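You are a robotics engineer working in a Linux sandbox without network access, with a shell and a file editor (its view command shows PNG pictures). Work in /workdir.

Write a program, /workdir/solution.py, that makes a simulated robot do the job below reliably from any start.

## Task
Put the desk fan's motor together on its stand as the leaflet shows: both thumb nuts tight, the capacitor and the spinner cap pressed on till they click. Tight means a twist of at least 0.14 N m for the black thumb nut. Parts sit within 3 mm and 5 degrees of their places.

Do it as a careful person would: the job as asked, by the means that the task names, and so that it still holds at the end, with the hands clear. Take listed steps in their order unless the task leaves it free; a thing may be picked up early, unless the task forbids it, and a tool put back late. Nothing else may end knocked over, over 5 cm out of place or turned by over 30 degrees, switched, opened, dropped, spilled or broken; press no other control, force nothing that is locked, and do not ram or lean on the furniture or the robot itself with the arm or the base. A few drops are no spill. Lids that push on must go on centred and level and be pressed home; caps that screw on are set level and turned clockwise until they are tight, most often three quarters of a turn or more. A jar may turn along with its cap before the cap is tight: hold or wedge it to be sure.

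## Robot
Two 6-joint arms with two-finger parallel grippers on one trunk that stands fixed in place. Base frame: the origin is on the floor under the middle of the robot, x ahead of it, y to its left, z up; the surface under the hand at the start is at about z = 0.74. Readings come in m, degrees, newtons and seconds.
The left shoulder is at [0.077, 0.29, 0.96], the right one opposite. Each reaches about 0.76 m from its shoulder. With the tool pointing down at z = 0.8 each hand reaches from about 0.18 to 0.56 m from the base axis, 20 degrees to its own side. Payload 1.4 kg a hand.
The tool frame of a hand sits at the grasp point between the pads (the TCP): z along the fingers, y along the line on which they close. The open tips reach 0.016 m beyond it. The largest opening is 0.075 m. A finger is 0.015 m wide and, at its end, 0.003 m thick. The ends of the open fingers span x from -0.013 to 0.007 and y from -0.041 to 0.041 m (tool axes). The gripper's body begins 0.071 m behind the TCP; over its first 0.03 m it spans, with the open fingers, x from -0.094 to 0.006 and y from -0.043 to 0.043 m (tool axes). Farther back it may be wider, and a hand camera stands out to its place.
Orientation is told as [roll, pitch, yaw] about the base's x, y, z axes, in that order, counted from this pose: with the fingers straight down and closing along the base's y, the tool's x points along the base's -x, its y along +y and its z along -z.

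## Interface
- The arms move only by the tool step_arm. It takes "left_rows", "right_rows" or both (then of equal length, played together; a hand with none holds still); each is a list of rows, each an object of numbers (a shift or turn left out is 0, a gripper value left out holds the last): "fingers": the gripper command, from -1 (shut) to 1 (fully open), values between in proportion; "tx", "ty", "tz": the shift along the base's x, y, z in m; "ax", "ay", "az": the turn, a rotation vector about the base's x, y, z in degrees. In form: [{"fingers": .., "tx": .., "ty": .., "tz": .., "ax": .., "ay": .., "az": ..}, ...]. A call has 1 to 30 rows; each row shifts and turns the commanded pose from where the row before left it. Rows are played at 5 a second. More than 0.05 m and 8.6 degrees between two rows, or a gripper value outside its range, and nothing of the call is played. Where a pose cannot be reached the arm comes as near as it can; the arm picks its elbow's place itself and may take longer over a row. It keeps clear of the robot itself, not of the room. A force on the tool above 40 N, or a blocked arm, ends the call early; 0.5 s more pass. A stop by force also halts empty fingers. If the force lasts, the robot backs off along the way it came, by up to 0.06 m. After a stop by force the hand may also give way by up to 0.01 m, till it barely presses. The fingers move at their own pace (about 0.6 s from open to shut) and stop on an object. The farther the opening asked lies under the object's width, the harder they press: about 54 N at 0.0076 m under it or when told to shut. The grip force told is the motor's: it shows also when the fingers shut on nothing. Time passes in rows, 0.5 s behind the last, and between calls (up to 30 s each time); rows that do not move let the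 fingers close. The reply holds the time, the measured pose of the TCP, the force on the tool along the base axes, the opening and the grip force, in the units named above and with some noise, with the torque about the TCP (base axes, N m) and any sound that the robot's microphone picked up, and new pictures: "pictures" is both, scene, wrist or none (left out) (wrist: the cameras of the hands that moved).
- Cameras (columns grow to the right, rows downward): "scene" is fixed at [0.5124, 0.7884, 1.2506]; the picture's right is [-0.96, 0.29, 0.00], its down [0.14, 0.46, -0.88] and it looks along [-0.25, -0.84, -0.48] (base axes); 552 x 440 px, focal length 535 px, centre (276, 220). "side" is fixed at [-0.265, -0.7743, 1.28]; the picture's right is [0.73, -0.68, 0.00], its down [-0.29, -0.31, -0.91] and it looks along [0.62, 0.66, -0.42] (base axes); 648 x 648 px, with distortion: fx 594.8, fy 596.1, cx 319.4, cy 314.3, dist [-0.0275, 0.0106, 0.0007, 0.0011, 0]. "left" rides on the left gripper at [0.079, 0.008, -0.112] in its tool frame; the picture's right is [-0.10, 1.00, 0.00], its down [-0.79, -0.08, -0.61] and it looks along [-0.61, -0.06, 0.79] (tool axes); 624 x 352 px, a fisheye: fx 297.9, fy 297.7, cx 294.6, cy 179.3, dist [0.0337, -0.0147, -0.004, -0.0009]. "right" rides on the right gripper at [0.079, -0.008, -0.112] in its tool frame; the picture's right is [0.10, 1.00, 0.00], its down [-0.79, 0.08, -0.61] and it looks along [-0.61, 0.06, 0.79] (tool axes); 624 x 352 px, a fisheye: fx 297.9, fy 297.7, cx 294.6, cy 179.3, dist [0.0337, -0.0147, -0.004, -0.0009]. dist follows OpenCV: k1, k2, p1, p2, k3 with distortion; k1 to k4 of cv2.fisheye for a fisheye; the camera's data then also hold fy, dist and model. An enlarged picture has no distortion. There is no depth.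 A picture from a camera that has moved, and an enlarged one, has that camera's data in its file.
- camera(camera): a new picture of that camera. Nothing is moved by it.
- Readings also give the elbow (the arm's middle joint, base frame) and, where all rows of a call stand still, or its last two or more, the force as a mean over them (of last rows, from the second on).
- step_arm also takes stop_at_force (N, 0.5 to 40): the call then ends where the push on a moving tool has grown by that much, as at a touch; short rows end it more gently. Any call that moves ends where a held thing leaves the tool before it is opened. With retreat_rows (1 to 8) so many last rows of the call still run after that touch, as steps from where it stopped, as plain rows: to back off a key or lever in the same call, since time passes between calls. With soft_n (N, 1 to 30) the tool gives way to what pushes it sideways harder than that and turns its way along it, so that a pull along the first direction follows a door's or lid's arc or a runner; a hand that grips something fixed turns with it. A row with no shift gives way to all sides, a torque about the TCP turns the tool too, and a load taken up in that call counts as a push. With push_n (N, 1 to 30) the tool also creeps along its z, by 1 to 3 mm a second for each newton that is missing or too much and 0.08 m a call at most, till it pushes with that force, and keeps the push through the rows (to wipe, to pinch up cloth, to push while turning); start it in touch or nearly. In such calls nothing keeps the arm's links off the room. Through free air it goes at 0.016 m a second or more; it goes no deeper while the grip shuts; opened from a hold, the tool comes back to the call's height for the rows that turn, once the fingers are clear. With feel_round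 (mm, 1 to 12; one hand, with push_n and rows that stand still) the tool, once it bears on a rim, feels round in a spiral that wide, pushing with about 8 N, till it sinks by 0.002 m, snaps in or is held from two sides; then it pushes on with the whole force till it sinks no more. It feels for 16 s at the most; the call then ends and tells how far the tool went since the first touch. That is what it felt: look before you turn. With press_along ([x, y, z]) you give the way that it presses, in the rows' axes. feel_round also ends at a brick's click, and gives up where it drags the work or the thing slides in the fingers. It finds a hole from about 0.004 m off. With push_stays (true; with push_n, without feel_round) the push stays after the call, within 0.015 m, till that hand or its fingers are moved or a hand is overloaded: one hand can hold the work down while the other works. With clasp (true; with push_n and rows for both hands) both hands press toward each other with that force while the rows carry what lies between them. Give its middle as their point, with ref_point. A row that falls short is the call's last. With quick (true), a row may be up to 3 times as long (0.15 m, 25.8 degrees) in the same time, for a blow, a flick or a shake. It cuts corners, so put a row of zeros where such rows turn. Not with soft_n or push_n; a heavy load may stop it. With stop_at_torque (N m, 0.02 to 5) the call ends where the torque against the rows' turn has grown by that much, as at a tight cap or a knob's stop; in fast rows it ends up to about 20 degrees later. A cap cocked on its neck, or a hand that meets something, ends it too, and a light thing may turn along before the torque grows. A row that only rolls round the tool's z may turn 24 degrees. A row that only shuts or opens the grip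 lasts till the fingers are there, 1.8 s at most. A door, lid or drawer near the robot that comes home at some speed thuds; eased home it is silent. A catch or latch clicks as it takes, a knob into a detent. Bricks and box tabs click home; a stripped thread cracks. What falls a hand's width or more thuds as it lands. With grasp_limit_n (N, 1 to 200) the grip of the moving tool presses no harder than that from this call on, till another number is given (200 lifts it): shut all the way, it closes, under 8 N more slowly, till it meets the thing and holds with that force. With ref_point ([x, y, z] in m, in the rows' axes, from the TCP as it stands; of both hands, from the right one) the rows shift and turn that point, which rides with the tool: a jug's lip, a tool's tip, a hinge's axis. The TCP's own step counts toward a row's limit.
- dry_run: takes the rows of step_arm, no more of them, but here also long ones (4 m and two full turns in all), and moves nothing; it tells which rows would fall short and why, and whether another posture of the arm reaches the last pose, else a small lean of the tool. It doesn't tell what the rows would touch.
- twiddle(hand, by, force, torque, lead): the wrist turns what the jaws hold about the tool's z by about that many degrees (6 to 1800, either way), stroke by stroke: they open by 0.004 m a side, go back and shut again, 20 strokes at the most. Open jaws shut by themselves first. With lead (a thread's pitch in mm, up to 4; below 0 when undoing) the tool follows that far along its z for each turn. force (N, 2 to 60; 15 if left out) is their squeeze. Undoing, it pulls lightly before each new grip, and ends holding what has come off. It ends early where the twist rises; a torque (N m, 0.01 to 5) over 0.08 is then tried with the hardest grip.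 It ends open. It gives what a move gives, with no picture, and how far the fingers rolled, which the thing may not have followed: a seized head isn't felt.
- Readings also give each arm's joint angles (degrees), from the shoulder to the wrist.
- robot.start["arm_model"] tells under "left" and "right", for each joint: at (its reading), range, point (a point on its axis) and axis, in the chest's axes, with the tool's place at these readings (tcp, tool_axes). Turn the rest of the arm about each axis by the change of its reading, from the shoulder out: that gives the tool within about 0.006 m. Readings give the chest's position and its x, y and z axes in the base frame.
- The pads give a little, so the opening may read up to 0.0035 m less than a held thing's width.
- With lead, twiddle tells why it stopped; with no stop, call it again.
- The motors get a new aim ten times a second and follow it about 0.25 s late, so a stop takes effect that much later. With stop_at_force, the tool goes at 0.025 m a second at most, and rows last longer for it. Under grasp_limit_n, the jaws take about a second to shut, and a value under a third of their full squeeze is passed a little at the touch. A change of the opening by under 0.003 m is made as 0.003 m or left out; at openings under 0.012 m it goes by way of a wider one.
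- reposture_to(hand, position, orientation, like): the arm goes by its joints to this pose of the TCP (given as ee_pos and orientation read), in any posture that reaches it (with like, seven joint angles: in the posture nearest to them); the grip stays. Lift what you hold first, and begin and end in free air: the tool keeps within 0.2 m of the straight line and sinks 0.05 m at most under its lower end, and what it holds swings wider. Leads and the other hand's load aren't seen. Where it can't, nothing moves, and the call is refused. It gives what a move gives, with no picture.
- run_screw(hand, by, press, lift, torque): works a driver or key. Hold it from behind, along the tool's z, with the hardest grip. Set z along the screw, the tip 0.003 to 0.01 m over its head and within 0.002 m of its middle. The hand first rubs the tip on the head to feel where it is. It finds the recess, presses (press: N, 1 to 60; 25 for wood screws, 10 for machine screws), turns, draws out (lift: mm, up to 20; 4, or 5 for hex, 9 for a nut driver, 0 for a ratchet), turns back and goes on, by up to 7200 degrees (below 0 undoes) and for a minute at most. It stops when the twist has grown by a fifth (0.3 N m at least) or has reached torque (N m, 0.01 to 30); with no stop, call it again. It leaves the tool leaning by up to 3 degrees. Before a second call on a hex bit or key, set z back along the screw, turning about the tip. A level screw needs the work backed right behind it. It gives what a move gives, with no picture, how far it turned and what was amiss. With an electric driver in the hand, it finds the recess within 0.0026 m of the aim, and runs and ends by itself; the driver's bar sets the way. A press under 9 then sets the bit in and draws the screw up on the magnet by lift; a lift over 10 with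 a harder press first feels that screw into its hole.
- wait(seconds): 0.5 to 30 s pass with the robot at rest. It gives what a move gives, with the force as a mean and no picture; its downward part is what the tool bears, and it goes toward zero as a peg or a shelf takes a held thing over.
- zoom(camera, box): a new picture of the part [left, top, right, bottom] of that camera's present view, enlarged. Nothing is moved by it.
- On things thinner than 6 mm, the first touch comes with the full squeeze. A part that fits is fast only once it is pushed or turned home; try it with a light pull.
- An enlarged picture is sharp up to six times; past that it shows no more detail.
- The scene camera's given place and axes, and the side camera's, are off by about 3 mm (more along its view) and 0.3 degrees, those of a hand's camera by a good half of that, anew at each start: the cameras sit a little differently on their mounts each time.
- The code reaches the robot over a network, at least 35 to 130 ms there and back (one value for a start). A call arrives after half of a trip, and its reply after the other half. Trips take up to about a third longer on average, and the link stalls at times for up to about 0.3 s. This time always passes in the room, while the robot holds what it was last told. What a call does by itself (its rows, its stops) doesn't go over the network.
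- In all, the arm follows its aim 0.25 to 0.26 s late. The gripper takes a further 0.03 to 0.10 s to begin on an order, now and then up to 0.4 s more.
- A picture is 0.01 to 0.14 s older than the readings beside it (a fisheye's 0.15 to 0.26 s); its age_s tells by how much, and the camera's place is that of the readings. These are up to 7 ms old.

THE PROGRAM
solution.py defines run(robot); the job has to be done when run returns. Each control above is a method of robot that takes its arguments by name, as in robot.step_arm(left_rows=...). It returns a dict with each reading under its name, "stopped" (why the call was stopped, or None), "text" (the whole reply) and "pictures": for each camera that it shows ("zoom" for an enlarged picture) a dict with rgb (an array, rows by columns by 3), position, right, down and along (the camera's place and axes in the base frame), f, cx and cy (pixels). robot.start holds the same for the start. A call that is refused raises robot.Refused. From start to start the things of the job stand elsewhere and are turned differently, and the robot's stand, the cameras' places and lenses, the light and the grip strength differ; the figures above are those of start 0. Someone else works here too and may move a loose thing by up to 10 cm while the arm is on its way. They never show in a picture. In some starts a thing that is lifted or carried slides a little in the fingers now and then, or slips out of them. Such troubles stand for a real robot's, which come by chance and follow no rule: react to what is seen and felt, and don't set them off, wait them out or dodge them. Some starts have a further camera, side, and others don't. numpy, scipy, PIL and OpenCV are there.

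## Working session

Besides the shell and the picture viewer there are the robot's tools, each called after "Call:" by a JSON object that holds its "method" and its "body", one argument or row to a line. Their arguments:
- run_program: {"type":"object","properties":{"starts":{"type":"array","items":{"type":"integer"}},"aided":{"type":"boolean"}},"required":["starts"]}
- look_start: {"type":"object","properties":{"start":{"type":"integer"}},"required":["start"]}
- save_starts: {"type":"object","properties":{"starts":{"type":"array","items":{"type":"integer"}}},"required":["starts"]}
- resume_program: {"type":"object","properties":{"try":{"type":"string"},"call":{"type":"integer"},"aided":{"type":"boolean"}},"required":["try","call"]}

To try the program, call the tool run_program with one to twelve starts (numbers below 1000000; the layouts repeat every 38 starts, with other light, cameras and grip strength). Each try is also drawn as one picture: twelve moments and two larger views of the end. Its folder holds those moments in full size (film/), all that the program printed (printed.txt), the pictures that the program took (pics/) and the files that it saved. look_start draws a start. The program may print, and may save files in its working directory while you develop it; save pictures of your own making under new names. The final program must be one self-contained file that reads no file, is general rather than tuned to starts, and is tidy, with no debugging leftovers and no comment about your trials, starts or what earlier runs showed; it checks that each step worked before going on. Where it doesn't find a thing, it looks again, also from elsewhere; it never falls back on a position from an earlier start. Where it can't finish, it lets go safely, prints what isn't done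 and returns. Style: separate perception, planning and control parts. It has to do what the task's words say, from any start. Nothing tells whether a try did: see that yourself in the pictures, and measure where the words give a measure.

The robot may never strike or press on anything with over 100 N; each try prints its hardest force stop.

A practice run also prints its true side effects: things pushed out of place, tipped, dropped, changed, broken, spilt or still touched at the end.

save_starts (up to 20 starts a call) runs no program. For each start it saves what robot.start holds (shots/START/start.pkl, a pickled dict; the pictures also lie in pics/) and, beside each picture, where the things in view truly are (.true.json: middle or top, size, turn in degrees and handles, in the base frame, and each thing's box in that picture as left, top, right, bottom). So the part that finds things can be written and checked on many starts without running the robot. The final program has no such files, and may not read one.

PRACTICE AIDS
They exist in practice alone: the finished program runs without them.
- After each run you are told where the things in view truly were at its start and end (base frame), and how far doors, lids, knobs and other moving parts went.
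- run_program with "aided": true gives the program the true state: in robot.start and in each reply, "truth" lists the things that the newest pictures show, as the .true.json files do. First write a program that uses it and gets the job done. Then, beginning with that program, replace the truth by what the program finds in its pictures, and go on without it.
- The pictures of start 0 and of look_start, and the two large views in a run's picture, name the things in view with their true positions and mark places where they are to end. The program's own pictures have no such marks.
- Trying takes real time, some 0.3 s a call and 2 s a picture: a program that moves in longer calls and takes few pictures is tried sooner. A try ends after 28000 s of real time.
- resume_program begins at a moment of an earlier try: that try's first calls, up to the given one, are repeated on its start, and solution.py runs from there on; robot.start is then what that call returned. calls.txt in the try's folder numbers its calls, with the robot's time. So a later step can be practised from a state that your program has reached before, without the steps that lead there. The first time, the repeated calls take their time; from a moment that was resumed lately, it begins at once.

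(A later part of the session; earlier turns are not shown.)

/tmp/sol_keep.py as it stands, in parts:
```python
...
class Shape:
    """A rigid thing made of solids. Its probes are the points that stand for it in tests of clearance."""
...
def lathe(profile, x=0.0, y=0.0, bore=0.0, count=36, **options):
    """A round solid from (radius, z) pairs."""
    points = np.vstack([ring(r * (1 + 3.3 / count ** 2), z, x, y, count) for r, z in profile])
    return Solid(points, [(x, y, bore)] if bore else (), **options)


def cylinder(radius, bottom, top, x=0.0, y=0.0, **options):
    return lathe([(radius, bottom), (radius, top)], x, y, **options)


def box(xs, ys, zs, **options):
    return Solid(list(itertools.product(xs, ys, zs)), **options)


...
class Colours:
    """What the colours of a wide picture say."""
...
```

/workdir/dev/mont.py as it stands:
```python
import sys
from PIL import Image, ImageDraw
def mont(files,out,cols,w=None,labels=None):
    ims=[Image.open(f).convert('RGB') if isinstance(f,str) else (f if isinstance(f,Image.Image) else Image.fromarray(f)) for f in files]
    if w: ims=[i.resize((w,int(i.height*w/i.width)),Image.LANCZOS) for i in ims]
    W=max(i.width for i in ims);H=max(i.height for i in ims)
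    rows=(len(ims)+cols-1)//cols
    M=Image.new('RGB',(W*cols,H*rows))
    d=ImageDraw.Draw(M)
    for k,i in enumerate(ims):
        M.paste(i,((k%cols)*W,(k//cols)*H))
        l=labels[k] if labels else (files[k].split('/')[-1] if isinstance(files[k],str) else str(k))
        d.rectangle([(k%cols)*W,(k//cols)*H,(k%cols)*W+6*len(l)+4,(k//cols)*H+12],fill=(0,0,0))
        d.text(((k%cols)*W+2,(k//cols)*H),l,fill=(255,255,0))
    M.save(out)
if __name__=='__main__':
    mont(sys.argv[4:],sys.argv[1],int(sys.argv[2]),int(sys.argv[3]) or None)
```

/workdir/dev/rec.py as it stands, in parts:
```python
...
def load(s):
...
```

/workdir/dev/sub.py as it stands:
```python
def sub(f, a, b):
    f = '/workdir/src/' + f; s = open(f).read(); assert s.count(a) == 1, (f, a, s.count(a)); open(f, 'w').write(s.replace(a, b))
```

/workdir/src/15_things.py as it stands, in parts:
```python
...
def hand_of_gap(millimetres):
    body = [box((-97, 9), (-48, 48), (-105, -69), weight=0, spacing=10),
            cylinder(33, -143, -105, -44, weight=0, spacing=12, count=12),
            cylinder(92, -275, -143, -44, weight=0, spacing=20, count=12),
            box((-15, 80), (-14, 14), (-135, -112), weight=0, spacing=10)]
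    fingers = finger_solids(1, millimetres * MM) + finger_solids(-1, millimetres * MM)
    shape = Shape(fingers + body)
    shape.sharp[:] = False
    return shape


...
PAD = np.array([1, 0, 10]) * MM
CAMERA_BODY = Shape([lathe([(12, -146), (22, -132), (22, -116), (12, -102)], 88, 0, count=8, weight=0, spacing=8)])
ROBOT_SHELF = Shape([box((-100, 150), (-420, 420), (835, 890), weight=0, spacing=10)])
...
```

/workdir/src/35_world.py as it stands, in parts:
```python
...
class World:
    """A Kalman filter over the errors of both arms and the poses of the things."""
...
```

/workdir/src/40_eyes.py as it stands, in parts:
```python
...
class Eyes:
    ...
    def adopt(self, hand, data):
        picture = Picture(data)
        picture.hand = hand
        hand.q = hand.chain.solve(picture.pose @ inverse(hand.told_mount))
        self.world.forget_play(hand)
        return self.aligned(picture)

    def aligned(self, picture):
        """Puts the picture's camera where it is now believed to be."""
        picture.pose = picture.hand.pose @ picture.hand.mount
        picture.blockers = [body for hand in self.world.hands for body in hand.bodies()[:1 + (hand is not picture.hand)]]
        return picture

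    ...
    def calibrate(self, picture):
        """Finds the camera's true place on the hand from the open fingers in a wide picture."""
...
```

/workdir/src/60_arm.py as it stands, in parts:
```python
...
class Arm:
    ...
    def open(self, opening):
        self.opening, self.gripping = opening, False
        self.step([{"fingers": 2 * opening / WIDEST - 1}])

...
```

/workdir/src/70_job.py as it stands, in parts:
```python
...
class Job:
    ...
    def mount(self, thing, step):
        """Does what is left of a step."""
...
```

```bash
cd /workdir && cat src/70_job.py; cat dev/harness.py; cat dev/surv.py; cat mk.sh
```

```text
# ======================================================================================
# The job
# ======================================================================================

class Search:
    """Finds things with the hand cameras and makes out how they lie."""

    def __init__(self, crew, eyes):
        self.crew, self.eyes, self.world = crew, eyes, eyes.world

    def everywhere(self, first):
        """Points all over the workplace, the nearest to the first one first."""
        xs, ys = (np.linspace(low + 0.07, high - 0.07, count) for (low, high), count in zip(self.world.workplace.T, (2, 5)))
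        return sorted((np.array((x, y, TABLE)) for x in xs for y in ys), key=lambda point: np.linalg.norm(point - first))

    def sweep(self, things, points, distance):
        """Looks for the missing ones of these things toward each point, and from nearer wherever one may be."""
        queue, tried, sights = [(None, point) for point in points], [], []
        while queue and any(thing.missing for thing in things):
            sought, point = queue.pop(0)
            if sought is None or sought.missing:
                del sights[:-1]
                hand = self.crew.gaze(point, 0.75 * distance if sought else distance, sights)
                for thing, hint in self.eyes.scan(hand, things) if hand else []:
                    if len(tried) < 3 * len(things) and all(np.linalg.norm(hint - other) > 0.03 for other in tried):
                        tried.append(hint)
                        queue.insert(len(tried) + 1, (thing, hint))

    def survey(self):
        """Finds the stand, the boards and all the parts."""
        world = self.world
        for hand in world.hands:
            self.eyes.scan(hand, world.landmarks)
        self.sweep(world.landmarks, self.everywhere(world.workplace.mean(0).tolist() + [TABLE]), 0.36)
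        if any(thing.missing for thing in world.landmarks):
            raise Setback("the stand or a board is not to be found")
        world.mark_out()
        for part in world.parts:
            part.missing = True
        for board in world.boards[::-1]:
            parts = [part for part in world.parts if (part.kind.widths[0] > 30 * MM) == (board.kind is LARGE_BOARD)]
            self.sweep(parts, [board.centre + (x, 0, 0) for x in (0.06, -0.06)], 0.3)
        self.sweep(world.parts, self.everywhere(world.boards[0].centre), 0.28)
        missing = [part.kind.name for part in world.parts if part.missing]
        if missing:
            raise Setback("not to be found: " + ", ".join(missing))
        rotor, = world.of_kind(ROTOR)
        if tilt_of(rotor.pose) < 10:
            world.fixtures.append((SOCKET, pose((*rotor.pose[:2, 3], BOARD_TOP))))
        world.keep_out = []

    def find(self, thing):
        """Looks for a missing thing, first where it was last."""
        last = np.r_[thing.centre[:2], TABLE]
        self.sweep([thing], [last, last] + self.everywhere(last), 0.28)
        if thing.missing:
            raise Setback(f"the {thing.kind.name} is not to be found")

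    def inspect(self, thing):
        """Looks at a part from near by, till a view bears out the one before and its top is told from its foot."""
        sights, top_known = [], thing.kind is not CAPACITOR
        for _ in range(6):
            if thing.missing:
                self.find(thing)
            axis = thing.pose[:3, 2]
            hand = self.crew.gaze(thing.centre, 0.2, sights, *(([axis, -axis], None) if top_known else ([], axis)))
            if hand is None:
                break
            agreed, picture = self.eyes.review(hand, thing)
            if thing.kind is CAPACITOR:
                top_known = not thing.missing and (self.eyes.read_label(picture, thing) or (agreed and top_known))
            self.eyes.scan(hand, [thing])
            if agreed and top_known:
                return self.world.rest_flat(thing)
        raise Setback(f"the {thing.kind.name} cannot be made out")

    def confirm(self, hand, thing):
        """Measures a part on the stand, from where the hand is or else from elsewhere; tells whether it showed."""
        sights = []
        while hand:
            self.eyes.watch_stand(hand)
            if self.eyes.measure(hand, thing):
                return True
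            hand = len(sights) < 2 and self.crew.gaze(thing.centre, 0.2, sights)
        return False


class Step:
    """A step of the leaflet: the part, how it goes on, how far short of its seat it is brought, and its guide."""

    def __init__(self, kind, way=Seating, short=0, guide=None, seat=0):
        self.kind, self.way, self.short, self.guide, self.seat = kind, way, short * MM, guide, kind.seats[seat]


STEPS = (Step(BUSH), Step(STATOR), Step(ROTOR), Step(COLLAR, short=6, guide=ROTOR), Step(SHELL, guide=ROTOR),
         Step(NUT, short=5), Step(NUT, short=5, seat=1), Step(CAPACITOR, Clipping), Step(BLADE, guide=ROTOR),
         Step(CAP, Snapping, short=4, guide=BLADE))


class Job:
    def __init__(self, robot):
        self.world = World(robot.start)
        self.eyes, self.planner = Eyes(robot, self.world), Planner(self.world)
        self.crew = Crew(robot, self.planner)
        self.search = Search(self.crew, self.eyes)
        self.troubles, self.trouble = (Setback, robot.Refused, np.linalg.LinAlgError), None
        for hand in self.world.hands:
            self.eyes.calibrate(self.eyes.adopt(hand, robot.start["pictures"][hand.side]))

    # ---- handling

    def take(self, hand, thing, grasp, newtons):
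        """Closes the fingers on a thing, after a last look from just over it."""
        arm, hold = self.crew.use(hand), inverse(thing.pose) @ grasp.pose
        arm.travel(drawn_out(grasp.pose, APPROACH), grasp.opening)
        for _ in range(3):
            before = thing.pose @ hold
            if self.eyes.measure(hand, thing) is False:
                thing.missing = thing is self.world.stand
                raise Setback(f"the {thing.kind.name} is not where it was")
            self.world.rest_flat(thing)
            change = twist_between(before, thing.pose @ hold)
            if np.linalg.norm(change[:3]) < 4 * MM and np.linalg.norm(change[3:]) < np.radians(3):
                break
            arm.glide(drawn_out(thing.pose @ hold, APPROACH))
        arm.glide(drawn_out(thing.pose @ hold, 0.6 * APPROACH))
        thing.tried.append(thing.pose @ hold)
        arm.glide(thing.pose @ hold, 6 * MM, push=0.0)
        arm.settle(thing.pose @ hold, 0.8 * MM)
        arm.shut(newtons)
        if not grasp.width - 5 * MM < hand.gap < grasp.width + 5 * MM:
            raise Setback(f"the fingers have missed the {thing.kind.name}")
        pad, across = carry(hand.pose, PAD), hand.pose[:3, 1]
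        T = turned_about(thing.pose, pad, swing(thing.pose[:3, :3] @ hold[:3, 1], across))
        T = shifted(T, across * ((pad - carry(T, thing.kind.middle * UP)) @ across))
        self.world.place(thing, hand, T, doubt_of((1.0 * MM, 0.5 * MM, 0.8 * MM), (1.5, 2.5), 1.5, hand.pose[:3, :3]))
        hand.load, hand.width, thing.tried = thing, grasp.width, []
        return arm

    def let_go(self, arm, opening):
        """Opens the fingers on a load that is borne by something else."""
        thing = arm.hand.load
        arm.relax()
        T = thing.pose
        arm.open(opening)
        arm.hand.load = None
        if thing is self.world.stand:
            self.world.place_flat(thing, T, 2 * MM, 1.5)
        else:
            self.world.place(thing, ROOM, T, doubt_of(2 * MM, 5))

    def put_down(self, arm, *ways):
        """Sets the part in the hand down on a free spot, in the first of these ways that is in reach."""
        hand, thing = arm.hand, arm.hand.load
        for how, drop in itertools.product((*ways, "as it is"), (0.0, 2 * MM, 4 * MM)):
            goal = self.planner.set_down(hand, thing, how, drop)
            release = goal and self.planner.release(hand, hand.width, goal)
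            if release:
                break
        else:
            raise Setback(f"there is no place for the {thing.kind.name}")
        self.crew.use(hand).travel(raised(release.pose, APPROACH))
        self.eyes.scan(hand)
        arm.glide(raised(release.pose, 6 * MM), 6 * MM)
        arm.glide(raised(release.pose, -MM), 3 * MM, push=0.7)
        self.let_go(arm, release.opening)
        arm.rise()
        if how == "on its foot":
            thing.local = turned_about(thing.pose, thing.centre, swing(thing.pose[:3, 2], UP))

    def fetch(self, thing, step):
        """Takes a part up in such a way that it can go on, if need be after setting it down anew; gives the arm."""
        purposes = ["seat", "on its foot", "seat at a slant", "on its side", "as it is"]
        for _ in range(5):
            move = self.planner.next_move(thing, step.seat, step.short, purposes)
            if move is None:
                break
            hand, grasp, purpose = move
            arm = self.take(hand, thing, grasp, 50)
            arm.rise()
            if purpose != "as it is":
                self.eyes.watch_load(hand)
            if purpose in LEANS:
                return arm
            self.put_down(arm, purpose, "on its foot")
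            self.search.inspect(thing)
            if purpose == "on its foot":
                purposes[1:3] = "seat at a slant", "on its foot"
        raise Setback(f"there is no way to grip the {thing.kind.name}")

    def insert(self, arm, step):
        """Puts the part in the hand on, lets go and looks whether it sits."""
        world, hand, thing = self.world, arm.hand, arm.hand.load
        release = self.planner.release(hand, hand.width, self.planner.seat(thing, step.seat, 54, step.short))
        if release is None:
            raise Unsure(f"the {thing.kind.name} cannot go on as it is held")
        placed = raised(inverse(world.stand.pose) @ release.place, -step.short)
        guide = step.guide and world.of_kind(step.guide)[0]
        if not step.way(self.crew.use(hand), self.eyes, placed, step.short, guide).run():
            raise Unsure(f"the {thing.kind.name} does not go on")
        self.let_go(arm, release.opening)
        rest = raised(placed, Screwing.START * (thing.kind is NUT))
        world.place(thing, world.stand, world.stand.pose @ rest, doubt_of((0.7 * MM, 0.7 * MM, 1.5 * MM), 1.5))
        arm.rise()
        if not (self.search.confirm(hand, thing) and world.sits(thing, step.seat)):
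            raise Setback(f"the {thing.kind.name} does not sit right")

    def screw(self, nut, seat):
        strokes = [(*self.planner.stroke(hand, nut, seat, Screwing.OPENING), hand) for hand in self.world.hands]
        _, first, degrees, hand = min(strokes, key=lambda stroke: stroke[0] + 2 * (self.crew.arm_of(stroke[3]) in self.crew.parked))
        if first is None:
            raise Setback("the thumb nut is out of reach")
        arm = self.crew.use(hand)
        tight = Screwing(arm, self.eyes, nut, seat, first, degrees).run()
        arm.rise()
        self.world.loosen(nut, doubt_of(0.5 * MM, 0.5))
        if not (tight and self.search.confirm(hand, nut) and (nut.local - seat)[2, 3] < 1.5 * MM):
            raise Setback("the thumb nut is not tight")

    # ---- steps

    def slide_stand(self):
        """Slides the stand to where both hands can work on it, unless it stands there."""
        stand = self.world.stand
        for _ in range(2):
            goal = self.planner.sites()
            plans = [(self.planner.transfer(hand, stand, goal), hand) for hand in self.world.hands if goal]
            plans = [(*plan, hand) for plan, hand in plans if plan]
            if not plans:
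                return
            _, grasp, release, hand = min(plans, key=lambda plan: plan[0])
            arm = self.take(hand, stand, grasp, 200)
            try:
                arm.haul(release.pose)
            finally:
                self.let_go(arm, grasp.opening)
            arm.rise()
            self.eyes.watch_stand(hand)

    def mount(self, thing, step):
        """Does what is left of a step."""
        world, arm = self.world, self.crew.arm_of(thing.parent)
        if arm is None:
            self.search.inspect(thing)
            if world.sits(thing, step.seat):
                world.place(thing, world.stand, thing.pose, doubt_of(0.5 * MM, 1))
            else:
                arm = self.fetch(thing, step)
        if arm:
            self.insert(arm, step)
        if thing.kind is NUT:
            self.screw(thing, step.seat)
        thing.fitted = True

    def recover(self):
        """After a setback: frees the hands, puts down what cannot stay in them and finds the stand if it has moved."""
        for arm in self.crew.arms:
            hand, load = arm.hand, arm.hand.load
            if load and hand.gap < hand.width - 5 * MM:
                hand.load = None
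                self.world.place(load, ROOM, raised(load.pose, TABLE - lowest(load.shape, load.pose)), doubt_of(0.03, 20))
                load.missing = True
            if arm.gripping and not hand.load:
                arm.relax()
                arm.open(arm.opening)
            if arm not in self.crew.parked:
                arm.rise(APPROACH / 2)
            if hand.load and isinstance(self.trouble, Unsure):
                self.put_down(arm, "on its foot", "on its side")
        if self.world.stand.found and self.world.stand.missing:
            self.search.find(self.world.stand)

    def persist(self, tries, action, *arguments):
        """Tells whether the action has worked out within so many tries."""
        for _ in range(tries):
            try:
                if self.trouble:
                    self.recover()
                self.trouble = None
                action(*arguments)
                return True
            except self.troubles as trouble:
                self.trouble = trouble
                print("Setback:", trouble)
        return False

    def withdraw(self):
        for arm in self.crew.arms:
            if arm.hand.load:
                self.put_down(arm, "on its foot", "on its side")
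        for arm in self.crew.arms:
            self.crew.park(arm)

    def run(self):
        if self.persist(3, self.search.survey):
            self.persist(3, self.slide_stand)
            for thing, step in zip(self.world.parts, STEPS):
                if not self.persist(10, self.mount, thing, step):
                    break
        self.persist(3, self.withdraw)
        left = [part.kind.name for part in self.world.parts if not part.fitted]
        print("Not done: " + ", ".join(left) if left else "The motor is put together.")


def run(robot):
    Job(robot).run()


# ---------------- development harness ----------------
import os, pickle, time, traceback, sys
np.set_printoptions(precision=2, suppress=True, linewidth=220)
SC = np.r_[[1000] * 3, [57.3] * 3]
NAMES = {STAND: 'blue motor stand', SMALL_BOARD: 'small fan parts board', LARGE_BOARD: 'large fan parts board', BUSH: 'bronze bush', STATOR: 'wound stator', ROTOR: 'rotor with its shaft', COLLAR: 'red fibre collar', SHELL: 'front motor shell', NUT: 'black thumb nut', CAPACITOR: 'yellow run capacitor', BLADE: 'teal fan blade', CAP: 'white spinner cap'}
class Dev:
    n = 0; pics = 0; log = None; t0 = time.time(); truth = []; sim = 0; depth = 0; job = None; known = {}
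def say(*a):
    if Dev.log is None: Dev.log = open('dev.txt', 'w')
    print('[%d %.0f]' % (Dev.n, Dev.sim), *a, file=Dev.log, flush=True)
class Logged:
    def __init__(s, robot): s._r = robot; s.start = robot.start; s.Refused = robot.Refused; Dev.truth = robot.start.get('truth', [])
    def __getattr__(s, name):
        def call(**kw):
            Dev.n += 1
            rep = getattr(s._r, name)(**kw)
            if rep.get('truth'):
                Dev.truth = rep['truth']
                for nm in {t['name'] for t in Dev.truth}: Dev.known[nm] = [t for t in Dev.truth if t['name'] == nm]
            if 'time_s' in rep:
                Dev.sim = rep['time_s']
                h = 'left' if 'left_rows' in kw or kw.get('hand') == 'left' else 'right'
                std = ('time_s', 'left_', 'right_', 'chest', 'left joints', 'right joints', 'truth')
                ex = [l[:260] for l in rep['text'].split('\n') if l and not l.startswith(std)]
                rows = kw.get(h + '_rows', [])
                say('  ', name[:4], h[0], len(rows), {k: v for k, v in kw.items() if 'rows' not in k} or '', np.round(np.array(rep[h + '_ee_pos']) * 1000, 1), 'F', rep[h + '_force'], 'M', rep[h + '_moment'], 'g %.1f' % (rep[h + '_finger_gap'] * 1000), rep['stopped'] or '', ex or '')
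            return rep
        return call
def overlay(pic, shape, T, others, name):
    im = pic.rgb.copy(); o = Outline(pic, shape, T, others, most=1500)
    if len(o.index):
        for u, q in zip(o.pixels, o.support()):
            cv2.circle(im, tuple(int(x) for x in u * 16), 9, (0, 255, 0) if q > 0.4 else (255, 0, 255), -1, cv2.LINE_AA, 4)
    Dev.pics += 1; os.makedirs('ov', exist_ok=True)
    cv2.putText(im, '%d %s' % (Dev.n, name), (4, 18), 0, 0.6, (255, 255, 0), 2)
    cv2.imwrite('ov/%04d_%04d.jpg' % (Dev.n, Dev.pics), im[..., ::-1], [cv2.IMWRITE_JPEG_QUALITY, 80])
def hook(cls, name):
    def deco(g):
        f = getattr(cls, name); setattr(cls, name, lambda self, *a, **k: g(f, self, *a, **k))
    return deco
def short(x):
    if isinstance(x, Thing): return x.kind.name
    if isinstance(x, Hand): return x.side
    if isinstance(x, Arm): return x.hand.side
    if isinstance(x, Reach): return 'Reach(steep %.0f w %.0f open %.0f at %s)' % (steepness(x.pose), x.width * 1000, x.opening * 1000, x.pose[:3, 3] * 1000)
    if isinstance(x, (list, tuple)): return '(' + ' '.join(map(short, x[:6])) + ')'
    if isinstance(x, np.ndarray): return str(x * 1000) if x.ndim == 1 else 'T%s' % (x[..., :3, 3].reshape(-1)[:3] * 1000)
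    if isinstance(x, (float, np.floating)): return '%.3g' % x
    return str(x) if isinstance(x, (int, str, bool, np.bool_, type(None))) else type(x).__name__
def trace(cls, *names):
    for name in names:
        @hook(cls, name)
        def _(f, self, *a, name=name, **k):
            t = time.process_time(); say('>' + name, *map(short, a)); r = f(self, *a, **k); say('<' + name, short(r), 'cpu %.1f' % (time.process_time() - t)); return r
def keep_case(eyes, picture, thing, fit):
    os.makedirs('cases', exist_ok=True); kinds = [k.shape for k in KINDS]
    d = dict(jpg=cv2.imencode('.png', picture.rgb)[1], pose=picture.pose, focal=picture.focal, centre=picture.centre, fisheye=picture.fisheye, dist=picture.dist, kind=KINDS.index(thing.kind), T=thing.pose, fit=fit.pose, score=fit.score,
             doubt=eyes.world.doubt(thing, picture.hand), others=[(kinds.index(s), T) for s, T in eyes.world.around(thing, thing.pose)], hands=[(h.gap, h.pose, h is picture.hand) for h in eyes.world.hands], held=thing.parent is picture.hand)
    pickle.dump(d, open('cases/%04d_%04d.pkl' % (Dev.n, Dev.pics), 'wb'))
@hook(Eyes, 'match')
def _(f, self, picture, thing):
    t = time.process_time(); fit = f(self, picture, thing)
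    if fit.score < 0.75 and thing.kind.seats or fit.score < 0.5: keep_case(self, picture, thing, fit)
    D = self.world.doubt(thing, picture.hand); W = sober(fit, thing, picture.eye); y = twist_between(thing.pose, fit.pose); chi = y @ np.linalg.solve(W @ D + np.eye(6), W @ y)
    say('match', thing.kind.name, 'score %.2f share %.2f' % (fit.score, fit.share), 'inn', twist_between(thing.pose, fit.pose) * SC, 'sd', np.sqrt(np.diag(self.world.doubt(thing, picture.hand))) * SC, 'chi %.0f t %.1f' % (chi, time.process_time() - t))
    if fit.score < 0.62 or thing.kind.seats: overlay(picture, thing.shape, fit.pose, self.world.around(thing, thing.pose), '%s %.2f' % (thing.kind.name, fit.score))
    return fit
@hook(Eyes, 'identify')
def _(f, self, picture, thing, *a):
    t = time.process_time(); fit = f(self, picture, thing, *a)
    say('identify', thing.kind.name, 'score %.2f share %.2f tilt %.0f' % (fit.score, fit.share, tilt_of(fit.pose)), carry(fit.pose, thing.kind.middle) * 1000, 't %.1f' % (time.process_time() - t))
    overlay(picture, thing.shape, fit.pose, self.world.around(thing, fit.pose), 'id %s %.2f' % (thing.kind.name, fit.score))
    return fit
@hook(Eyes, 'take_up')
def _(f, self, picture, thing, fit):
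    f(self, picture, thing, fit); say('FOUND', thing.kind.name, carry(thing.pose, thing.shape.centre) * 1000, 'tilt %.0f' % tilt_of(thing.pose), truth_of(thing.kind))
@hook(Colours, 'sightings')
def _(f, self, evidence, kind, *a):
    r = f(self, evidence, kind, *a); say('sightings', kind.name, [('%.2f' % s, (T[:2, 3] * 1000).round().tolist()) for s, T in r if s > 0.2]); return r
@hook(Arm, 'glide')
def _(f, self, T, *a, **k):
    e0 = twist_between(self.hand.pose, T); f(self, T, *a, **k)
    say('     glide', e0[:3] * 1000, '->', twist_between(T, self.hand.pose) * SC, 'lag', np.degrees(self.aim - self.hand.q), k.get('push', ''))
def tell(s, tag):
    T = inverse(s.stand.pose @ s.placed) @ s.thing.pose
    say('OFFSET', s.thing.kind.name, tag, (inverse(s.stand.pose) @ s.thing.pose - s.placed)[:3, 3] * 1000, 'mouth %.0f tilt %.2f spin %.2f' % (s.mouth * 1000, tilt_of(T), heading(T[:3, 0])), 'goal', (s.goal(s.height()) - s.hand.pose)[:2, 3] * 1000)
for c_, n_ in ((Seating, 'look'), (Seating, 'stir'), (Seating, 'sink'), (Snapping, 'press'), (Clipping, 'enter')):
    @hook(c_, n_)
    def _(f, self, *a, name=n_):
        if name != 'look': tell(self, 'before ' + name)
        r = f(self, *a); tell(self, 'after %s %s' % (name, r)); return r
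@hook(Screwing, 'look')
def _(f, self):
    r = f(self); say('NUT height %.2f' % (self.height() * 1000), r, truth_of(NUT)); return r
@hook(World, 'sits')
def _(f, self, thing, seat):
    r = f(self, thing, seat); say('SITS', thing.kind.name, r, (carry(inverse(self.stand.pose), thing.centre) - carry(seat, thing.kind.middle)) * 1000, 'tilt %.1f' % tilt_of(thing.pose), truth_of(thing.kind)); return r
def truth_of(kind): return ['TRUE %s yaw %s tilt %s z %s' % (t['centre'], t.get('yaw'), t.get('tilt'), t.get('foot_top_z')) for t in Dev.known.get(NAMES[kind], [])]
trace(Search, 'survey', 'find', 'inspect', 'confirm'); trace(Crew, 'gaze'); trace(Planner, 'next_move', 'release', 'sites', 'stroke'); trace(Screwing, 'tighten', 'run')
trace(Job, 'take', 'put_down', 'insert', 'slide_stand', 'withdraw'); trace(Eyes, 'read_label'); trace(Arm, 'rise', 'haul')
@hook(Job, 'recover')
def _(f, self):
    say('RECOVER', repr(self.trouble), ' < '.join(x.name for x in traceback.extract_tb(self.trouble.__traceback__)[::-1] if x.name not in ('_', '<lambda>'))); return f(self)
@hook(Job, 'mount')
def _(f, self, thing, step):
    k = self.world.parts.index(thing)
    if not os.path.exists('ck_%d.pkl' % k): snapshot(self, k)
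    say('MOUNT', k, thing.kind.name); f(self, thing, step); say('DONE', k, thing.kind.name)
FIX = [ROBOT_SHELF, LEAFLET, CLOTH, SOCKET]
def snapshot(job, name):
    w = job.world; items = [ROOM] + w.hands + w.things
    d = dict(n=Dev.n, P=w.covariance, parked=[a in job.crew.parked for a in job.crew.arms], fixtures=[(FIX.index(s), T) for s, T in w.fixtures], workplace=w.workplace,
             start={k: v for k, v in Dev.start.items()},
             hands=[dict(errors=h.model.errors, trail=h.model.trail, mount=h.mount, q=h.q, gap=h.gap, qs=h.q_when_seen, load=h.load and items.index(h.load), width=h.width, arm={k: v for k, v in vars(a).items() if k not in ('robot', 'hand', 'planner')}) for h, a in zip(w.hands, job.crew.arms)],
             things=[(items.index(t.parent), t.local, t.missing, t.fitted) for t in w.things])
    pickle.dump(d, open('ck_%s.pkl' % name, 'wb')); say('CHECKPOINT', name, 'call', Dev.n)
def begin(robot, ck=None):
    robot = Logged(robot)
    if ck is None:
        Dev.start = robot.start; return Job(robot)
    d = pickle.load(open(ck, 'rb')); Dev.start = robot.start = d['start']; Dev.n = d['n']; job = Job(robot); w = job.world; items = [ROOM] + w.hands + w.things
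    w.covariance = d['P']; job.crew.parked = {a for a, p in zip(job.crew.arms, d['parked']) if p}; w.workplace = d['workplace']; w.keep_out = []
    w.fixtures = [(FIX[k], T) for k, T in d['fixtures']]
    for h, a, x in zip(w.hands, job.crew.arms, d['hands']):
        h.model.errors, h.model.trail, h.mount, h.q, h.gap, h.q_when_seen, h.width = x['errors'], x['trail'], x['mount'], x['q'], x['gap'], x['qs'], x['width']
        vars(a).update(x['arm']); h.load = x['load'] and items[x['load']]
    for t, (p, local, missing, fitted) in zip(w.things, d['things']): t.parent, t.local, t.missing, t.fitted = items[p], local, missing, fitted
    return job
def go_on(job, last=9):
    for thing, step in list(zip(job.world.parts, STEPS))[:last + 1]:
        if not thing.fitted and not job.persist(10, job.mount, thing, step): break
    job.persist(3, job.withdraw); print('left', [p.kind.name for p in job.world.parts if not p.fitted])
def guarded(body):
    def run(robot):
        try: body(robot)
        except Exception: say(traceback.format_exc()); print(traceback.format_exc()[-900:])
        print('calls', Dev.n, 'sim', Dev.sim, 'real %.0f cpu %.0f' % (time.time() - Dev.t0, time.process_time()))
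    return run
@guarded
def run(robot):
    job = begin(robot); job.persist(1, job.search.survey); snapshot(job, 'survey')
    for t in job.world.things: say('END', t.kind.name, t.found and (carry(t.pose, t.shape.centre) * 1000).round(), t.found and round(tilt_of(t.pose)), truth_of(t.kind))
#!/bin/bash
cd /workdir; rm -f solution.py
for f in src/*.py; do cat $f >> solution.py; printf '\n\n' >> solution.py; done
if [ -n "$1" ]; then cat dev/harness.py dev/$1.py >> solution.py; else truncate -s -2 solution.py; fi
python3 -m py_compile solution.py && rm -rf __pycache__ && wc -l solution.py
```

```bash
cd /workdir && cat dev/lib.py dev/sub.py dev/ov.py | head -80; ls runs/035_start0 runs/035_start0/pics | head -40; ls runs | tail -22
```

```text
import glob,json,os,sys,pickle
import numpy as np, cv2
from PIL import Image
np.set_printoptions(precision=4,suppress=True,linewidth=200)
for f in sorted(glob.glob('/workdir/src/*.py')): exec(compile(open(f).read(),f,'exec'),globals())
sys.path.insert(0,'/workdir/dev')
from mont import mont
def loadpic(f):
    f=f.replace('.png','')
    d=json.load(open(f+'.json')); d['rgb']=np.array(Image.open(f+'.png').convert('RGB')); p=Picture(d); p.name=f; return p
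def draw(pic,items,k=1,crop=None):
    im=cv2.resize(pic.rgb,None,fx=k,fy=k,interpolation=cv2.INTER_CUBIC); allp=[]
    for shape,T,*oth in items:
        o=Outline(pic,shape,T,oth[0] if oth else (),most=5000)
        if len(o.index)==0: continue
        s=o.support(); allp.append(o.pixels)
        for u,q in zip(o.pixels,s):
            cv2.circle(im,tuple(int(x) for x in ((u+0.5)*k-0.5)*16),10,(0,255,0) if q>0.4 else (255,0,255),-1,cv2.LINE_AA,4)
    if crop and allp:
        a=np.vstack(allp)*k; c=(a.min(0)+a.max(0))/2; w=int((a.max(0)-a.min(0)).max()/2+crop)
        im=cv2.getRectSubPix(im,(2*w,2*w),tuple(float(x) for x in c.round()+0.5))
    return im
def sub(f, a, b):
    f = '/workdir/src/' + f; s = open(f).read(); assert s.count(a) == 1, (f, a, s.count(a)); open(f, 'w').write(s.replace(a, b))
import sys,glob
sys.path.insert(0,'/workdir/dev')
from mont import mont
run=glob.glob('/workdir/runs/'+sys.argv[1])[0]; fs=[]
for a in sys.argv[2:]:
    if '/' in a: run=glob.glob('/workdir/runs/'+a.strip('/'))[0]; continue
    lo,_,hi=a.partition('-'); fs+=[f for f in sorted(glob.glob(run+'/ov/*.jpg')) if int(lo)<=int(f.split('/')[-1][:4])<=int(hi or lo)]
from PIL import Image
ims=[]
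for f in fs:
    i=Image.open(f); i.thumbnail((400,400)); ims.append(i)
mont(ims,'/workdir/v/a.png',min(4,len(ims)),None,['']*len(ims)); print(len(ims))
runs/035_start0:
calls.txt
cases
dev.txt
film
film.png
ov
pics
printed.txt
solution.py

runs/035_start0/pics:
000_left.json
000_left.png
000_right.json
000_right.png
000_scene.json
000_scene.png
000_side.json
000_side.png
001_left.json
001_left.png
002_right.json
002_right.png
003_zoom.json
003_zoom.png
007_right.json
007_right.png
008_zoom.json
008_zoom.png
009_zoom.json
009_zoom.png
013_right.json
013_right.png
014_zoom.json
014_zoom.png
018_left.json
018_left.png
022_right.json
022_right.png
031_start12
031_start5
032_start5
033_start5
034_start1
034_start18
034_start21
034_start23
034_start28
034_start34
034_start4
034_start8
035_start0
035_start1
035_start13
035_start18
035_start20
035_start23
035_start28
035_start34
035_start4
035_start8
```

```bash
cd /workdir && cat > dev/t_hid.py <<'E'
exec(open('/workdir/dev/lib.py').read())
for s in (0,1,4,8,28):
    start=pickle.load(open('/workdir/shots/%d/start.pkl'%s,'rb'))
    w=World(start); e=Eyes(None,w)
    for h in w.hands:
        p=e.adopt(h,start['pictures'][h.side]); f=e.calibrate(p); e.aligned(p)
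        print(s,h.side,round(f.score,2),h.mount[:3,3]*1000,'hidden %.2f'%Colours(p).hands.mean())
E
python3 dev/t_hid.py; cd dev; python3 - <<'E'
from sub import sub
sub('15_things.py','''            cylinder(92, -275, -143, -44, weight=0, spacing=20, count=12),
            box((-15, 80), (-14, 14), (-135, -112), weight=0, spacing=10)]''','''            cylinder(92, -275, -143, -44, weight=0, spacing=20, count=12)]''')
sub('15_things.py','''CAMERA_BODY = Shape([lathe([(12, -146), (22, -132), (22, -116), (12, -102)], 88, 0, count=8, weight=0, spacing=8)])''','''CAMERA_BODY = Shape([lathe([(12, -146), (22, -132), (22, -116), (12, -102)], 88, 0, count=8, weight=0, spacing=8),
                     box((-15, 80), (-14, 14), (-135, -112), weight=0, spacing=10)])''')
E
cd ..; python3 dev/t_hid.py
```

```text
0 left 0.0 [  79.7435    8.4865 -112.6707] hidden 1.00
0 right 0.76 [  77.1263   -8.8788 -110.7067] hidden 0.25
1 left 0.0 [  78.8929    6.5288 -112.8052] hidden 1.00
1 right 0.0 [  79.4162   -6.3434 -111.8705] hidden 0.23
4 left 0.0 [  79.9881    7.2201 -113.1708] hidden 0.95
4 right 0.0 [  77.645    -6.6915 -112.1717] hidden 1.00
8 left 0.0 [  78.5777    8.5704 -113.0457] hidden 1.00
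8 right 0.0 [  79.1051   -8.7849 -111.6938] hidden 0.21
28 left 0.0 [  80.2885    7.821  -112.7243] hidden 0.60
28 right 0.0 [  77.6976   -7.2643 -111.8205] hidden 0.21
0 left 0.81 [  79.0362    8.716  -112.3883] hidden 0.22
0 right 0.76 [  77.1263   -8.8788 -110.7067] hidden 0.25
1 left 0.8 [  80.1219    8.2683 -115.3523] hidden 0.21
1 right 0.71 [  77.8405   -9.0581 -112.0793] hidden 0.23
4 left 0.77 [  79.1885   10.4818 -112.4091] hidden 0.21
4 right 0.8 [  77.0046   -9.0063 -110.0694] hidden 0.21
8 left 0.82 [  80.223     8.0613 -114.1519] hidden 0.21
8 right 0.81 [  79.7235   -8.1577 -113.4816] hidden 0.21
28 left 0.75 [  80.8502    7.4213 -115.4342] hidden 0.21
28 right 0.75 [  78.9305   -9.0791 -114.3268] hidden 0.21
```

```bash
cd /workdir && grep -E "MOUNT|RECOVER|<next_move|<tighten|SITS|>put_down|DONE" runs/035_start28/dev.txt | cut -c1-220
```

```text
[62 165] MOUNT 0 bush
[65 171] SITS bush False [-245.95  174.32  -10.  ] tilt 0.1 ['TRUE [0.623, 0.24, 0.756] yaw 80.0 tilt 0 z [0.748, 0.764]']
[65 171] <next_move (left Reach(steep 20 w 14 open 26 at [608.87 244.96 773.09]) seat) cpu 2.0
[72 185] RECOVER Blocked('something is in the way') settle < take < fetch < mount < persist
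[73 186] MOUNT 0 bush
[76 187] SITS bush False [-246.13  174.56   -9.95] tilt 0.1 ['TRUE [0.623, 0.24, 0.756] yaw 80.0 tilt 0 z [0.748, 0.764]']
[76 187] <next_move (left Reach(steep 25 w 14 open 26 at [610.86 246.36 774.41]) seat) cpu 1.6
[95 216] SITS bush True [-0.24 -0.12 -0.37] tilt 0.5 ['TRUE [0.446, -0.002, 0.766] yaw 67.0 tilt 0 z [0.758, 0.774]']
[95 216] DONE 0 bush
[95 216] MOUNT 1 stator
[99 224] SITS stator False [308.04 -13.71 -21.14] tilt 0.1 ['TRUE [0.426, -0.31, 0.765] yaw -92.0 tilt 0 z [0.748, 0.782]']
[99 224] <next_move (right Reach(steep 5 w 62 open 74 at [ 417.55 -307.27  774.16]) seat) cpu 0.3
[127 270] SITS stator True [ 0.91 -0.3   0.51] tilt 0.0 ['TRUE [0.446, -0.003, 0.786] yaw -1.0 tilt 0 z [0.769, 0.803]']
[127 270] DONE 1 stator
[127 270] MOUNT 2 rotor
[131 279] SITS rotor False [-180.57  156.39   -9.55] tilt 0.3 ['TRUE [0.605, 0.175, 0.804] yaw -90.0 tilt 0 z [0.752, 0.857]']
[131 279] <next_move (left Reach(steep 25 w 8 open 20 at [589.91 180.02 817.95]) seat) cpu 0.4
[139 299] RECOVER Blocked('something is in the way') settle < take < fetch < mount < persist
[140 301] MOUNT 2 rotor
[143 305] SITS rotor False [-180.44  156.74   -9.05] tilt 0.1 ['TRUE [0.605, 0.175, 0.804] yaw -90.0 tilt 0 z [0.752, 0.857]']
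[143 305] <next_move (left Reach(steep 15 w 8 open 20 at [592.46 182.96 818.33]) seat) cpu 0.3
[169 363] SITS rotor True [-0.3  -1.05  0.63] tilt 0.1 ['TRUE [0.445, -0.002, 0.814] yaw 36.0 tilt 0 z [0.762, 0.867]']
[169 363] DONE 2 rotor
[169 363] MOUNT 3 collar
[175 376] SITS collar False [-93.3  103.22 -55.35] tilt 90.3 ['TRUE [0.55, 0.089, 0.746] yaw -4.0 tilt 90 z [0.737, 0.756]']
[175 376] <next_move (left Reach(steep 50 w 14 open 26 at [539.52 102.1  757.52]) on its foot) cpu 0.5
[186 394] >put_down left on its foot on its foot
[196 412] <next_move (left Reach(steep 0 w 14 open 26 at [466.52 196.14 768.09]) seat) cpu 0.5
[204 424] RECOVER Unsure('it has shifted in the fingers') watch_load < fetch < mount < persist
[205 426] >put_down left on its foot on its side
[212 435] MOUNT 3 collar
[215 437] SITS collar False [-192.76   26.57  -48.24] tilt 0.0 ['TRUE [0.475, 0.189, 0.753] yaw 83.0 tilt 180 z [0.748, 0.759]']
[215 437] <next_move (left Reach(steep 0 w 14 open 26 at [464.11 191.55 768.01]) seat) cpu 0.5
[248 489] SITS collar True [-0.18 -1.31 -1.27] tilt 0.2 ['TRUE [0.445, -0.003, 0.8] yaw 177.0 tilt 180 z [0.795, 0.806]']
[248 489] DONE 3 collar
[248 489] MOUNT 4 shell
[252 499] SITS shell False [459.76  -3.07 -50.3 ] tilt 8.8 ['TRUE [0.435, -0.461, 0.755] yaw -98.0 tilt 9 z [0.74, 0.77]']
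[252 499] <next_move (right Reach(steep 1 w 62 open 74 at [ 426.25 -460.45  768.5 ]) seat) cpu 0.4
[257 516] RECOVER Blocked('something is in the way') settle < take < fetch < mount < persist
[258 517] MOUNT 4 shell
[261 519] SITS shell False [460.05  -3.24 -50.16] tilt 8.5 ['TRUE [0.435, -0.461, 0.755] yaw -98.0 tilt 9 z [0.74, 0.77]']
[261 519] <next_move (right Reach(steep 13 w 62 open 74 at [ 424.81 -461.69  768.46]) seat) cpu 0.4
[288 578] SITS shell True [ 0.54 -0.57  0.39] tilt 0.1 ['TRUE [0.446, -0.003, 0.805] yaw -91.0 tilt 0 z [0.795, 0.816]']
[288 578] DONE 4 shell
[288 578] MOUNT 5 thumb nut
[292 588] SITS thumb nut False [-284.26  -28.38  -71.01] tilt 0.1 ['TRUE [0.447, 0.255, 0.746] yaw 28.0 tilt 0 z [0.74, 0.753]', 'TRUE [0.397, 0.111, 0.754] yaw 42.0 tilt 0 z [0.748, 0.761]']
[292 588] <next_move (left Reach(steep 5 w 20 open 32 at [434.84 256.72 759.87]) seat) cpu 0.4
[297 602] RECOVER Blocked('something is in the way') settle < take < fetch < mount < persist
[298 603] MOUNT 5 thumb nut
[301 605] SITS thumb nut False [-283.89  -28.1   -70.94] tilt 0.1 ['TRUE [0.447, 0.255, 0.746] yaw 28.0 tilt 0 z [0.74, 0.753]', 'TRUE [0.397, 0.111, 0.754] yaw 42.0 tilt 0 z [0.748, 0.761]']
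[301 605] <next_move (left Reach(steep 5 w 20 open 32 at [435.55 259.99 759.91]) seat) cpu 0.2
[306 620] RECOVER Blocked('something is in the way') settle < take < fetch < mount < persist
[307 621] MOUNT 5 thumb nut
[310 624] SITS thumb nut False [-284.23  -28.    -70.96] tilt 0.1 ['TRUE [0.447, 0.255, 0.746] yaw 28.0 tilt 0 z [0.74, 0.753]', 'TRUE [0.397, 0.111, 0.754] yaw 42.0 tilt 0 z [0.748, 0.761]']
[310 624] <next_move (left Reach(steep 15 w 20 open 32 at [434.63 260.65 762.33]) seat) cpu 0.4
[315 638] RECOVER Blocked('something is in the way') settle < take < fetch < mount < persist
[316 639] MOUNT 5 thumb nut
[319 641] SITS thumb nut False [-283.98  -28.09  -70.9 ] tilt 0.1 ['TRUE [0.447, 0.255, 0.746] yaw 28.0 tilt 0 z [0.74, 0.753]', 'TRUE [0.397, 0.111, 0.754] yaw 42.0 tilt 0 z [0.748, 0.761]']
[319 641] <next_move (left Reach(steep 15 w 20 open 32 at [435.61 255.96 760.35]) seat) cpu 0.4
[350 699] RECOVER Blocked('something is in the way') settle < enter < run < insert < mount < persist
[351 700] MOUNT 5 thumb nut
[364 712] SITS thumb nut True [0.13 0.11 4.76] tilt 0.4 ['TRUE [0.471, -0.029, 0.822] yaw -98.0 tilt 0 z [0.816, 0.829]', 'TRUE [0.397, 0.111, 0.754] yaw 42.0 tilt 0 z [0.748, 0.761]']
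[501 934] RECOVER Setback('the fingers have missed the nut') grip < run_down < run < screw < mount < persist
[505 939] MOUNT 5 thumb nut
[508 941] SITS thumb nut True [ 0.34 -0.09 -0.3 ] tilt 0.7 ['TRUE [0.471, -0.029, 0.817] yaw -86.0 tilt 0 z [0.811, 0.824]', 'TRUE [0.397, 0.111, 0.754] yaw 42.0 tilt 0 z [0.748, 0.761]']
[513 954] RECOVER Blocked('something is in the way') settle < run < screw < mount < persist
[514 956] MOUNT 5 thumb nut
[517 959] SITS thumb nut True [ 0.64 -0.19 -0.56] tilt 0.7 ['TRUE [0.471, -0.029, 0.817] yaw -86.0 tilt 0 z [0.811, 0.824]', 'TRUE [0.397, 0.111, 0.754] yaw 42.0 tilt 0 z [0.748, 0.761]']
[531 987] RECOVER Blocked('the arm was stopped') _send < play < run_down < run < screw < mount < persist
[534 991] MOUNT 5 thumb nut
[537 996] SITS thumb nut True [ 0.11 -0.26 -0.32] tilt 0.5 ['TRUE [0.471, -0.028, 0.817] yaw -125.0 tilt 0 z [0.811, 0.824]', 'TRUE [0.397, 0.111, 0.754] yaw 42.0 tilt 0 z [0.748, 0.761]']
[551 1023] RECOVER Blocked('the arm was stopped') _send < play < run_down < run < screw < mount < persist
[554 1026] MOUNT 5 thumb nut
[557 1031] SITS thumb nut True [ 0.18 -0.17 -0.33] tilt 0.5 ['TRUE [0.471, -0.028, 0.817] yaw -161.0 tilt 0 z [0.811, 0.824]', 'TRUE [0.397, 0.111, 0.754] yaw 42.0 tilt 0 z [0.748, 0.761]']
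[562 1044] RECOVER Blocked('something is in the way') settle < run < screw < mount < persist
[563 1046] MOUNT 5 thumb nut
[566 1048] SITS thumb nut True [-0.03  0.27  0.03] tilt 0.2 ['TRUE [0.471, -0.028, 0.817] yaw -161.0 tilt 0 z [0.811, 0.824]', 'TRUE [0.397, 0.111, 0.754] yaw 42.0 tilt 0 z [0.748, 0.761]']
[577 1071] RECOVER Blocked('the arm was stopped') _send < play < run_down < run < screw < mount < persist
```

```bash
cd /workdir && f=runs/035_start28/dev.txt; awk -F'[][ ]' '($2>=66&&$2<=72)||($2>=134&&$2<=139)||($2>=254&&$2<=257)||($2>=294&&$2<=297)' $f | grep -vE "sightings|match (small|large)" | cut -c1-200
```

```text
[66 178]    step l 5  [624.4 238.8 805.5] F [-6.3, 0.2, -0.3] M [-0.03, 0.0, -0.02] g 25.5  
[67 178] match bush score 0.93 share 1.00 inn [-0.25  1.19 -0.03  0.33 -0.04 -0.52] sd [ 0.8   0.72  0.8   0.26  0.28 18.62] chi 3 t 0.6
[68 180]    step l 3  [618.  242.7 784.2] F [2.1, -0.2, -1.2] M [-0.02, 0.05, -0.05] g 25.5  
[68 180]      glide [ -2.66   1.79 -13.57] -> [-4.21  0.29 -7.96  0.23  0.91 -0.01] lag [-0.26  0.37 -0.03  0.24  0.15  0.21] 
[69 182]    step l 3  [620.9 241.8 775. ] F [-5.3, -0.4, 1.7] M [0.01, 0.0, 0.0] g 25.5  
[69 182]      glide [  4.21  -0.27 -10.04] -> [-1.33 -0.52  0.68  0.01  0.44 -0.07] lag [-0.07  0.4   0.92 -0.98 -0.22 -0.  ] 0.0
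[70 182]    step l 2  [622.7 241.3 777.1] F [-0.6, 1.1, -0.5] M [0.01, 0.01, 0.02] g 25.5  
[70 182]      glide [ 1.33  0.52 -0.68] -> [ 0.45 -0.96  2.68 -0.12 -0.05 -0.09] lag [-0.05 -0.52  0.76 -0.55  0.1  -0.  ] 
[71 184]    step l 2  [622.2 242.2 772.5] F [-3.2, -0.6, 0.1] M [0.0, -0.02, 0.01] g 25.5  
[71 184]      glide [-0.45  0.96 -2.68] -> [-0.06 -0.22 -1.88  0.07  0.03  0.05] lag [-0.02 -0.15  0.31  0.01  0.19 -0.06] 
[72 185]    step l 2  [628.  241.1 780.2] F [3.6, 0.1, -0.6] M [0.01, 0.0, 0.02] g 25.5  
[72 185]      glide [0.06 0.22 1.88] -> [ 5.66 -1.39  5.55 -0.21 -1.12 -0.12] lag [-0.04 -0.67  0.03  0.1  -0.18 -0.2 ] 
[72 185] RECOVER Blocked('something is in the way') settle < take < fetch < mount < persist
[72 185] >rise 0.015
[134 293]    step l 2  [603.5 178.3 848.9] F [-7.0, 0.7, -0.3] M [0.0, 0.01, 0.03] g 20.3  
[134 293]      glide [-0.13 -0.47 -3.77] -> [-0.69  1.12 -0.13  0.1   0.02  0.01] lag [-0.15  0.83 -0.4   0.04 -0.29 -0.13] 
[135 293] match rotor score 0.75 share 0.83 inn [ 0.02 -0.14 -0.13  0.05 -0.08 26.35] sd [ 0.5   0.44  0.4   0.15  0.16 16.78] chi 1 t 1.4
[136 296]    step l 3  [603.  175.5 838.6] F [-1.0, 1.5, 0.4] M [0.0, 0.0, -0.02] g 20.3  
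[136 296]      glide [  0.    -1.26 -12.49] -> [-0.64  1.04  1.65  0.34 -0.07 -0.02] lag [ 0.19  0.91  0.17 -0.19 -0.    0.32] 
[137 297]    step l 5  [601.7 175.5 818.5] F [4.7, 0.9, 0.4] M [0.04, 0.06, 0.02] g 20.3  
[137 297]      glide [  0.63  -1.05 -19.65] -> [-2.13  0.37 -0.43  0.03  0.21 -0.18] lag [ 0.09  1.02 -0.39  0.05 -0.15  0.37] 0.0
[138 298]    step l 2  [602.8 176.4 818.5] F [-1.9, 0.9, 0.5] M [0.03, 0.0, -0.05] g 20.3  
[138 298]      glide [ 2.13 -0.37  0.43] -> [-1.21  0.57 -0.46  0.05 -0.11  0.09] lag [ 0.06  1.04 -0.77  0.51  0.15  0.17] 
[139 299]    step l 2  [606.  174.9 822.9] F [-5.1, 0.2, -0.2] M [0.05, 0.0, -0.01] g 20.3  
[139 299]      glide [ 1.21 -0.57  0.46] -> [ 1.98 -1.09  3.8  -0.3  -0.42 -0.05] lag [ 0.01  0.77  0.02 -0.01 -0.06 -0.04] 
[139 299] RECOVER Blocked('something is in the way') settle < take < fetch < mount < persist
[139 299] >rise 0.015
[254 510] match shell score 0.65 share 1.00 inn [ 0.29 -1.26  0.38 -0.07 -0.1  -0.13] sd [0.91 0.84 0.67 0.27 0.27 0.24] chi 3 t 1.5
[255 514]    step r 3  [ 432.9 -471.5  782. ] F [-1.3, 0.7, 1.3] M [0.01, 0.08, 0.01] g 73.8  
[255 514]      glide [ -0.48  -1.35 -10.66] -> [-2.86 -0.3  -1.2   0.25  0.43  0.09] lag [-0.03  0.64  0.27 -0.35 -0.26  0.05] 
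[256 515]    step r 4  [ 435.2 -469.8  765.4] F [0.0, 0.3, 1.5] M [-0.04, 0.04, 0.03] g 73.8  
[256 515]      glide [  2.92   0.29 -16.8 ] -> [-1.28 -0.12  0.14  0.12  0.29 -0.13] lag [ 0.3   0.71  0.45 -0.52 -0.04  0.17] 0.0
[257 516]    step r 2  [ 434.1 -469.6  763.6] F [-2.1, 0.6, 1.0] M [0.02, -0.02, 0.02] g 73.8  
[257 516]      glide [ 1.28  0.12 -0.14] -> [-2.2   0.49 -1.67  0.1   0.19 -0.06] lag [ 0.33  0.02 -0.02  0.08 -0.01  0.02] 
[257 516] RECOVER Blocked('something is in the way') settle < take < fetch < mount < persist
[257 516] >rise 0.015
[294 597] match thumb nut score 0.60 share 0.76 inn [ 0.23 -0.58 -0.07  0.93 -0.38  3.17] sd [ 0.96  0.72  0.61  0.27  0.28 18.28] chi 5 t 1.0
[295 599]    step l 2  [445.4 249.4 771.3] F [0.7, -0.2, 0.3] M [-0.01, 0.04, -0.04] g 32.0  
[295 599]      glide [ 1.83 -0.44 -8.81] -> [ 1.67  0.18 -0.99 -0.23  0.1  -0.15] lag [ 0.4   0.42  0.77 -0.26  0.46  0.5 ] 
[296 601]    step l 4  [445.7 249.  758.5] F [1.2, 0.3, 3.1] M [0.0, 0.02, 0.0] g 32.0  
[296 601]      glide [ -1.68  -0.18 -17.01] -> [ 2.08  0.05  4.3  -0.02 -0.11 -0.14] lag [ 0.33  1.1   0.97 -0.97  0.27  0.46] 0.0
[297 602]    step l 2  [445.7 248.8 758.4] F [0.4, 0.6, 3.4] M [-0.09, 0.03, -0.01] g 32.0  
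[297 602]      glide [-2.08 -0.05 -4.3 ] -> [ 2.08 -0.14  4.21  0.08 -0.21 -0.05] lag [ 0.25  1.05  0.78 -0.56 -0.11  0.28] 
[297 602] RECOVER Blocked('something is in the way') settle < take < fetch < mount < persist
[297 602] >rise 0.015
```

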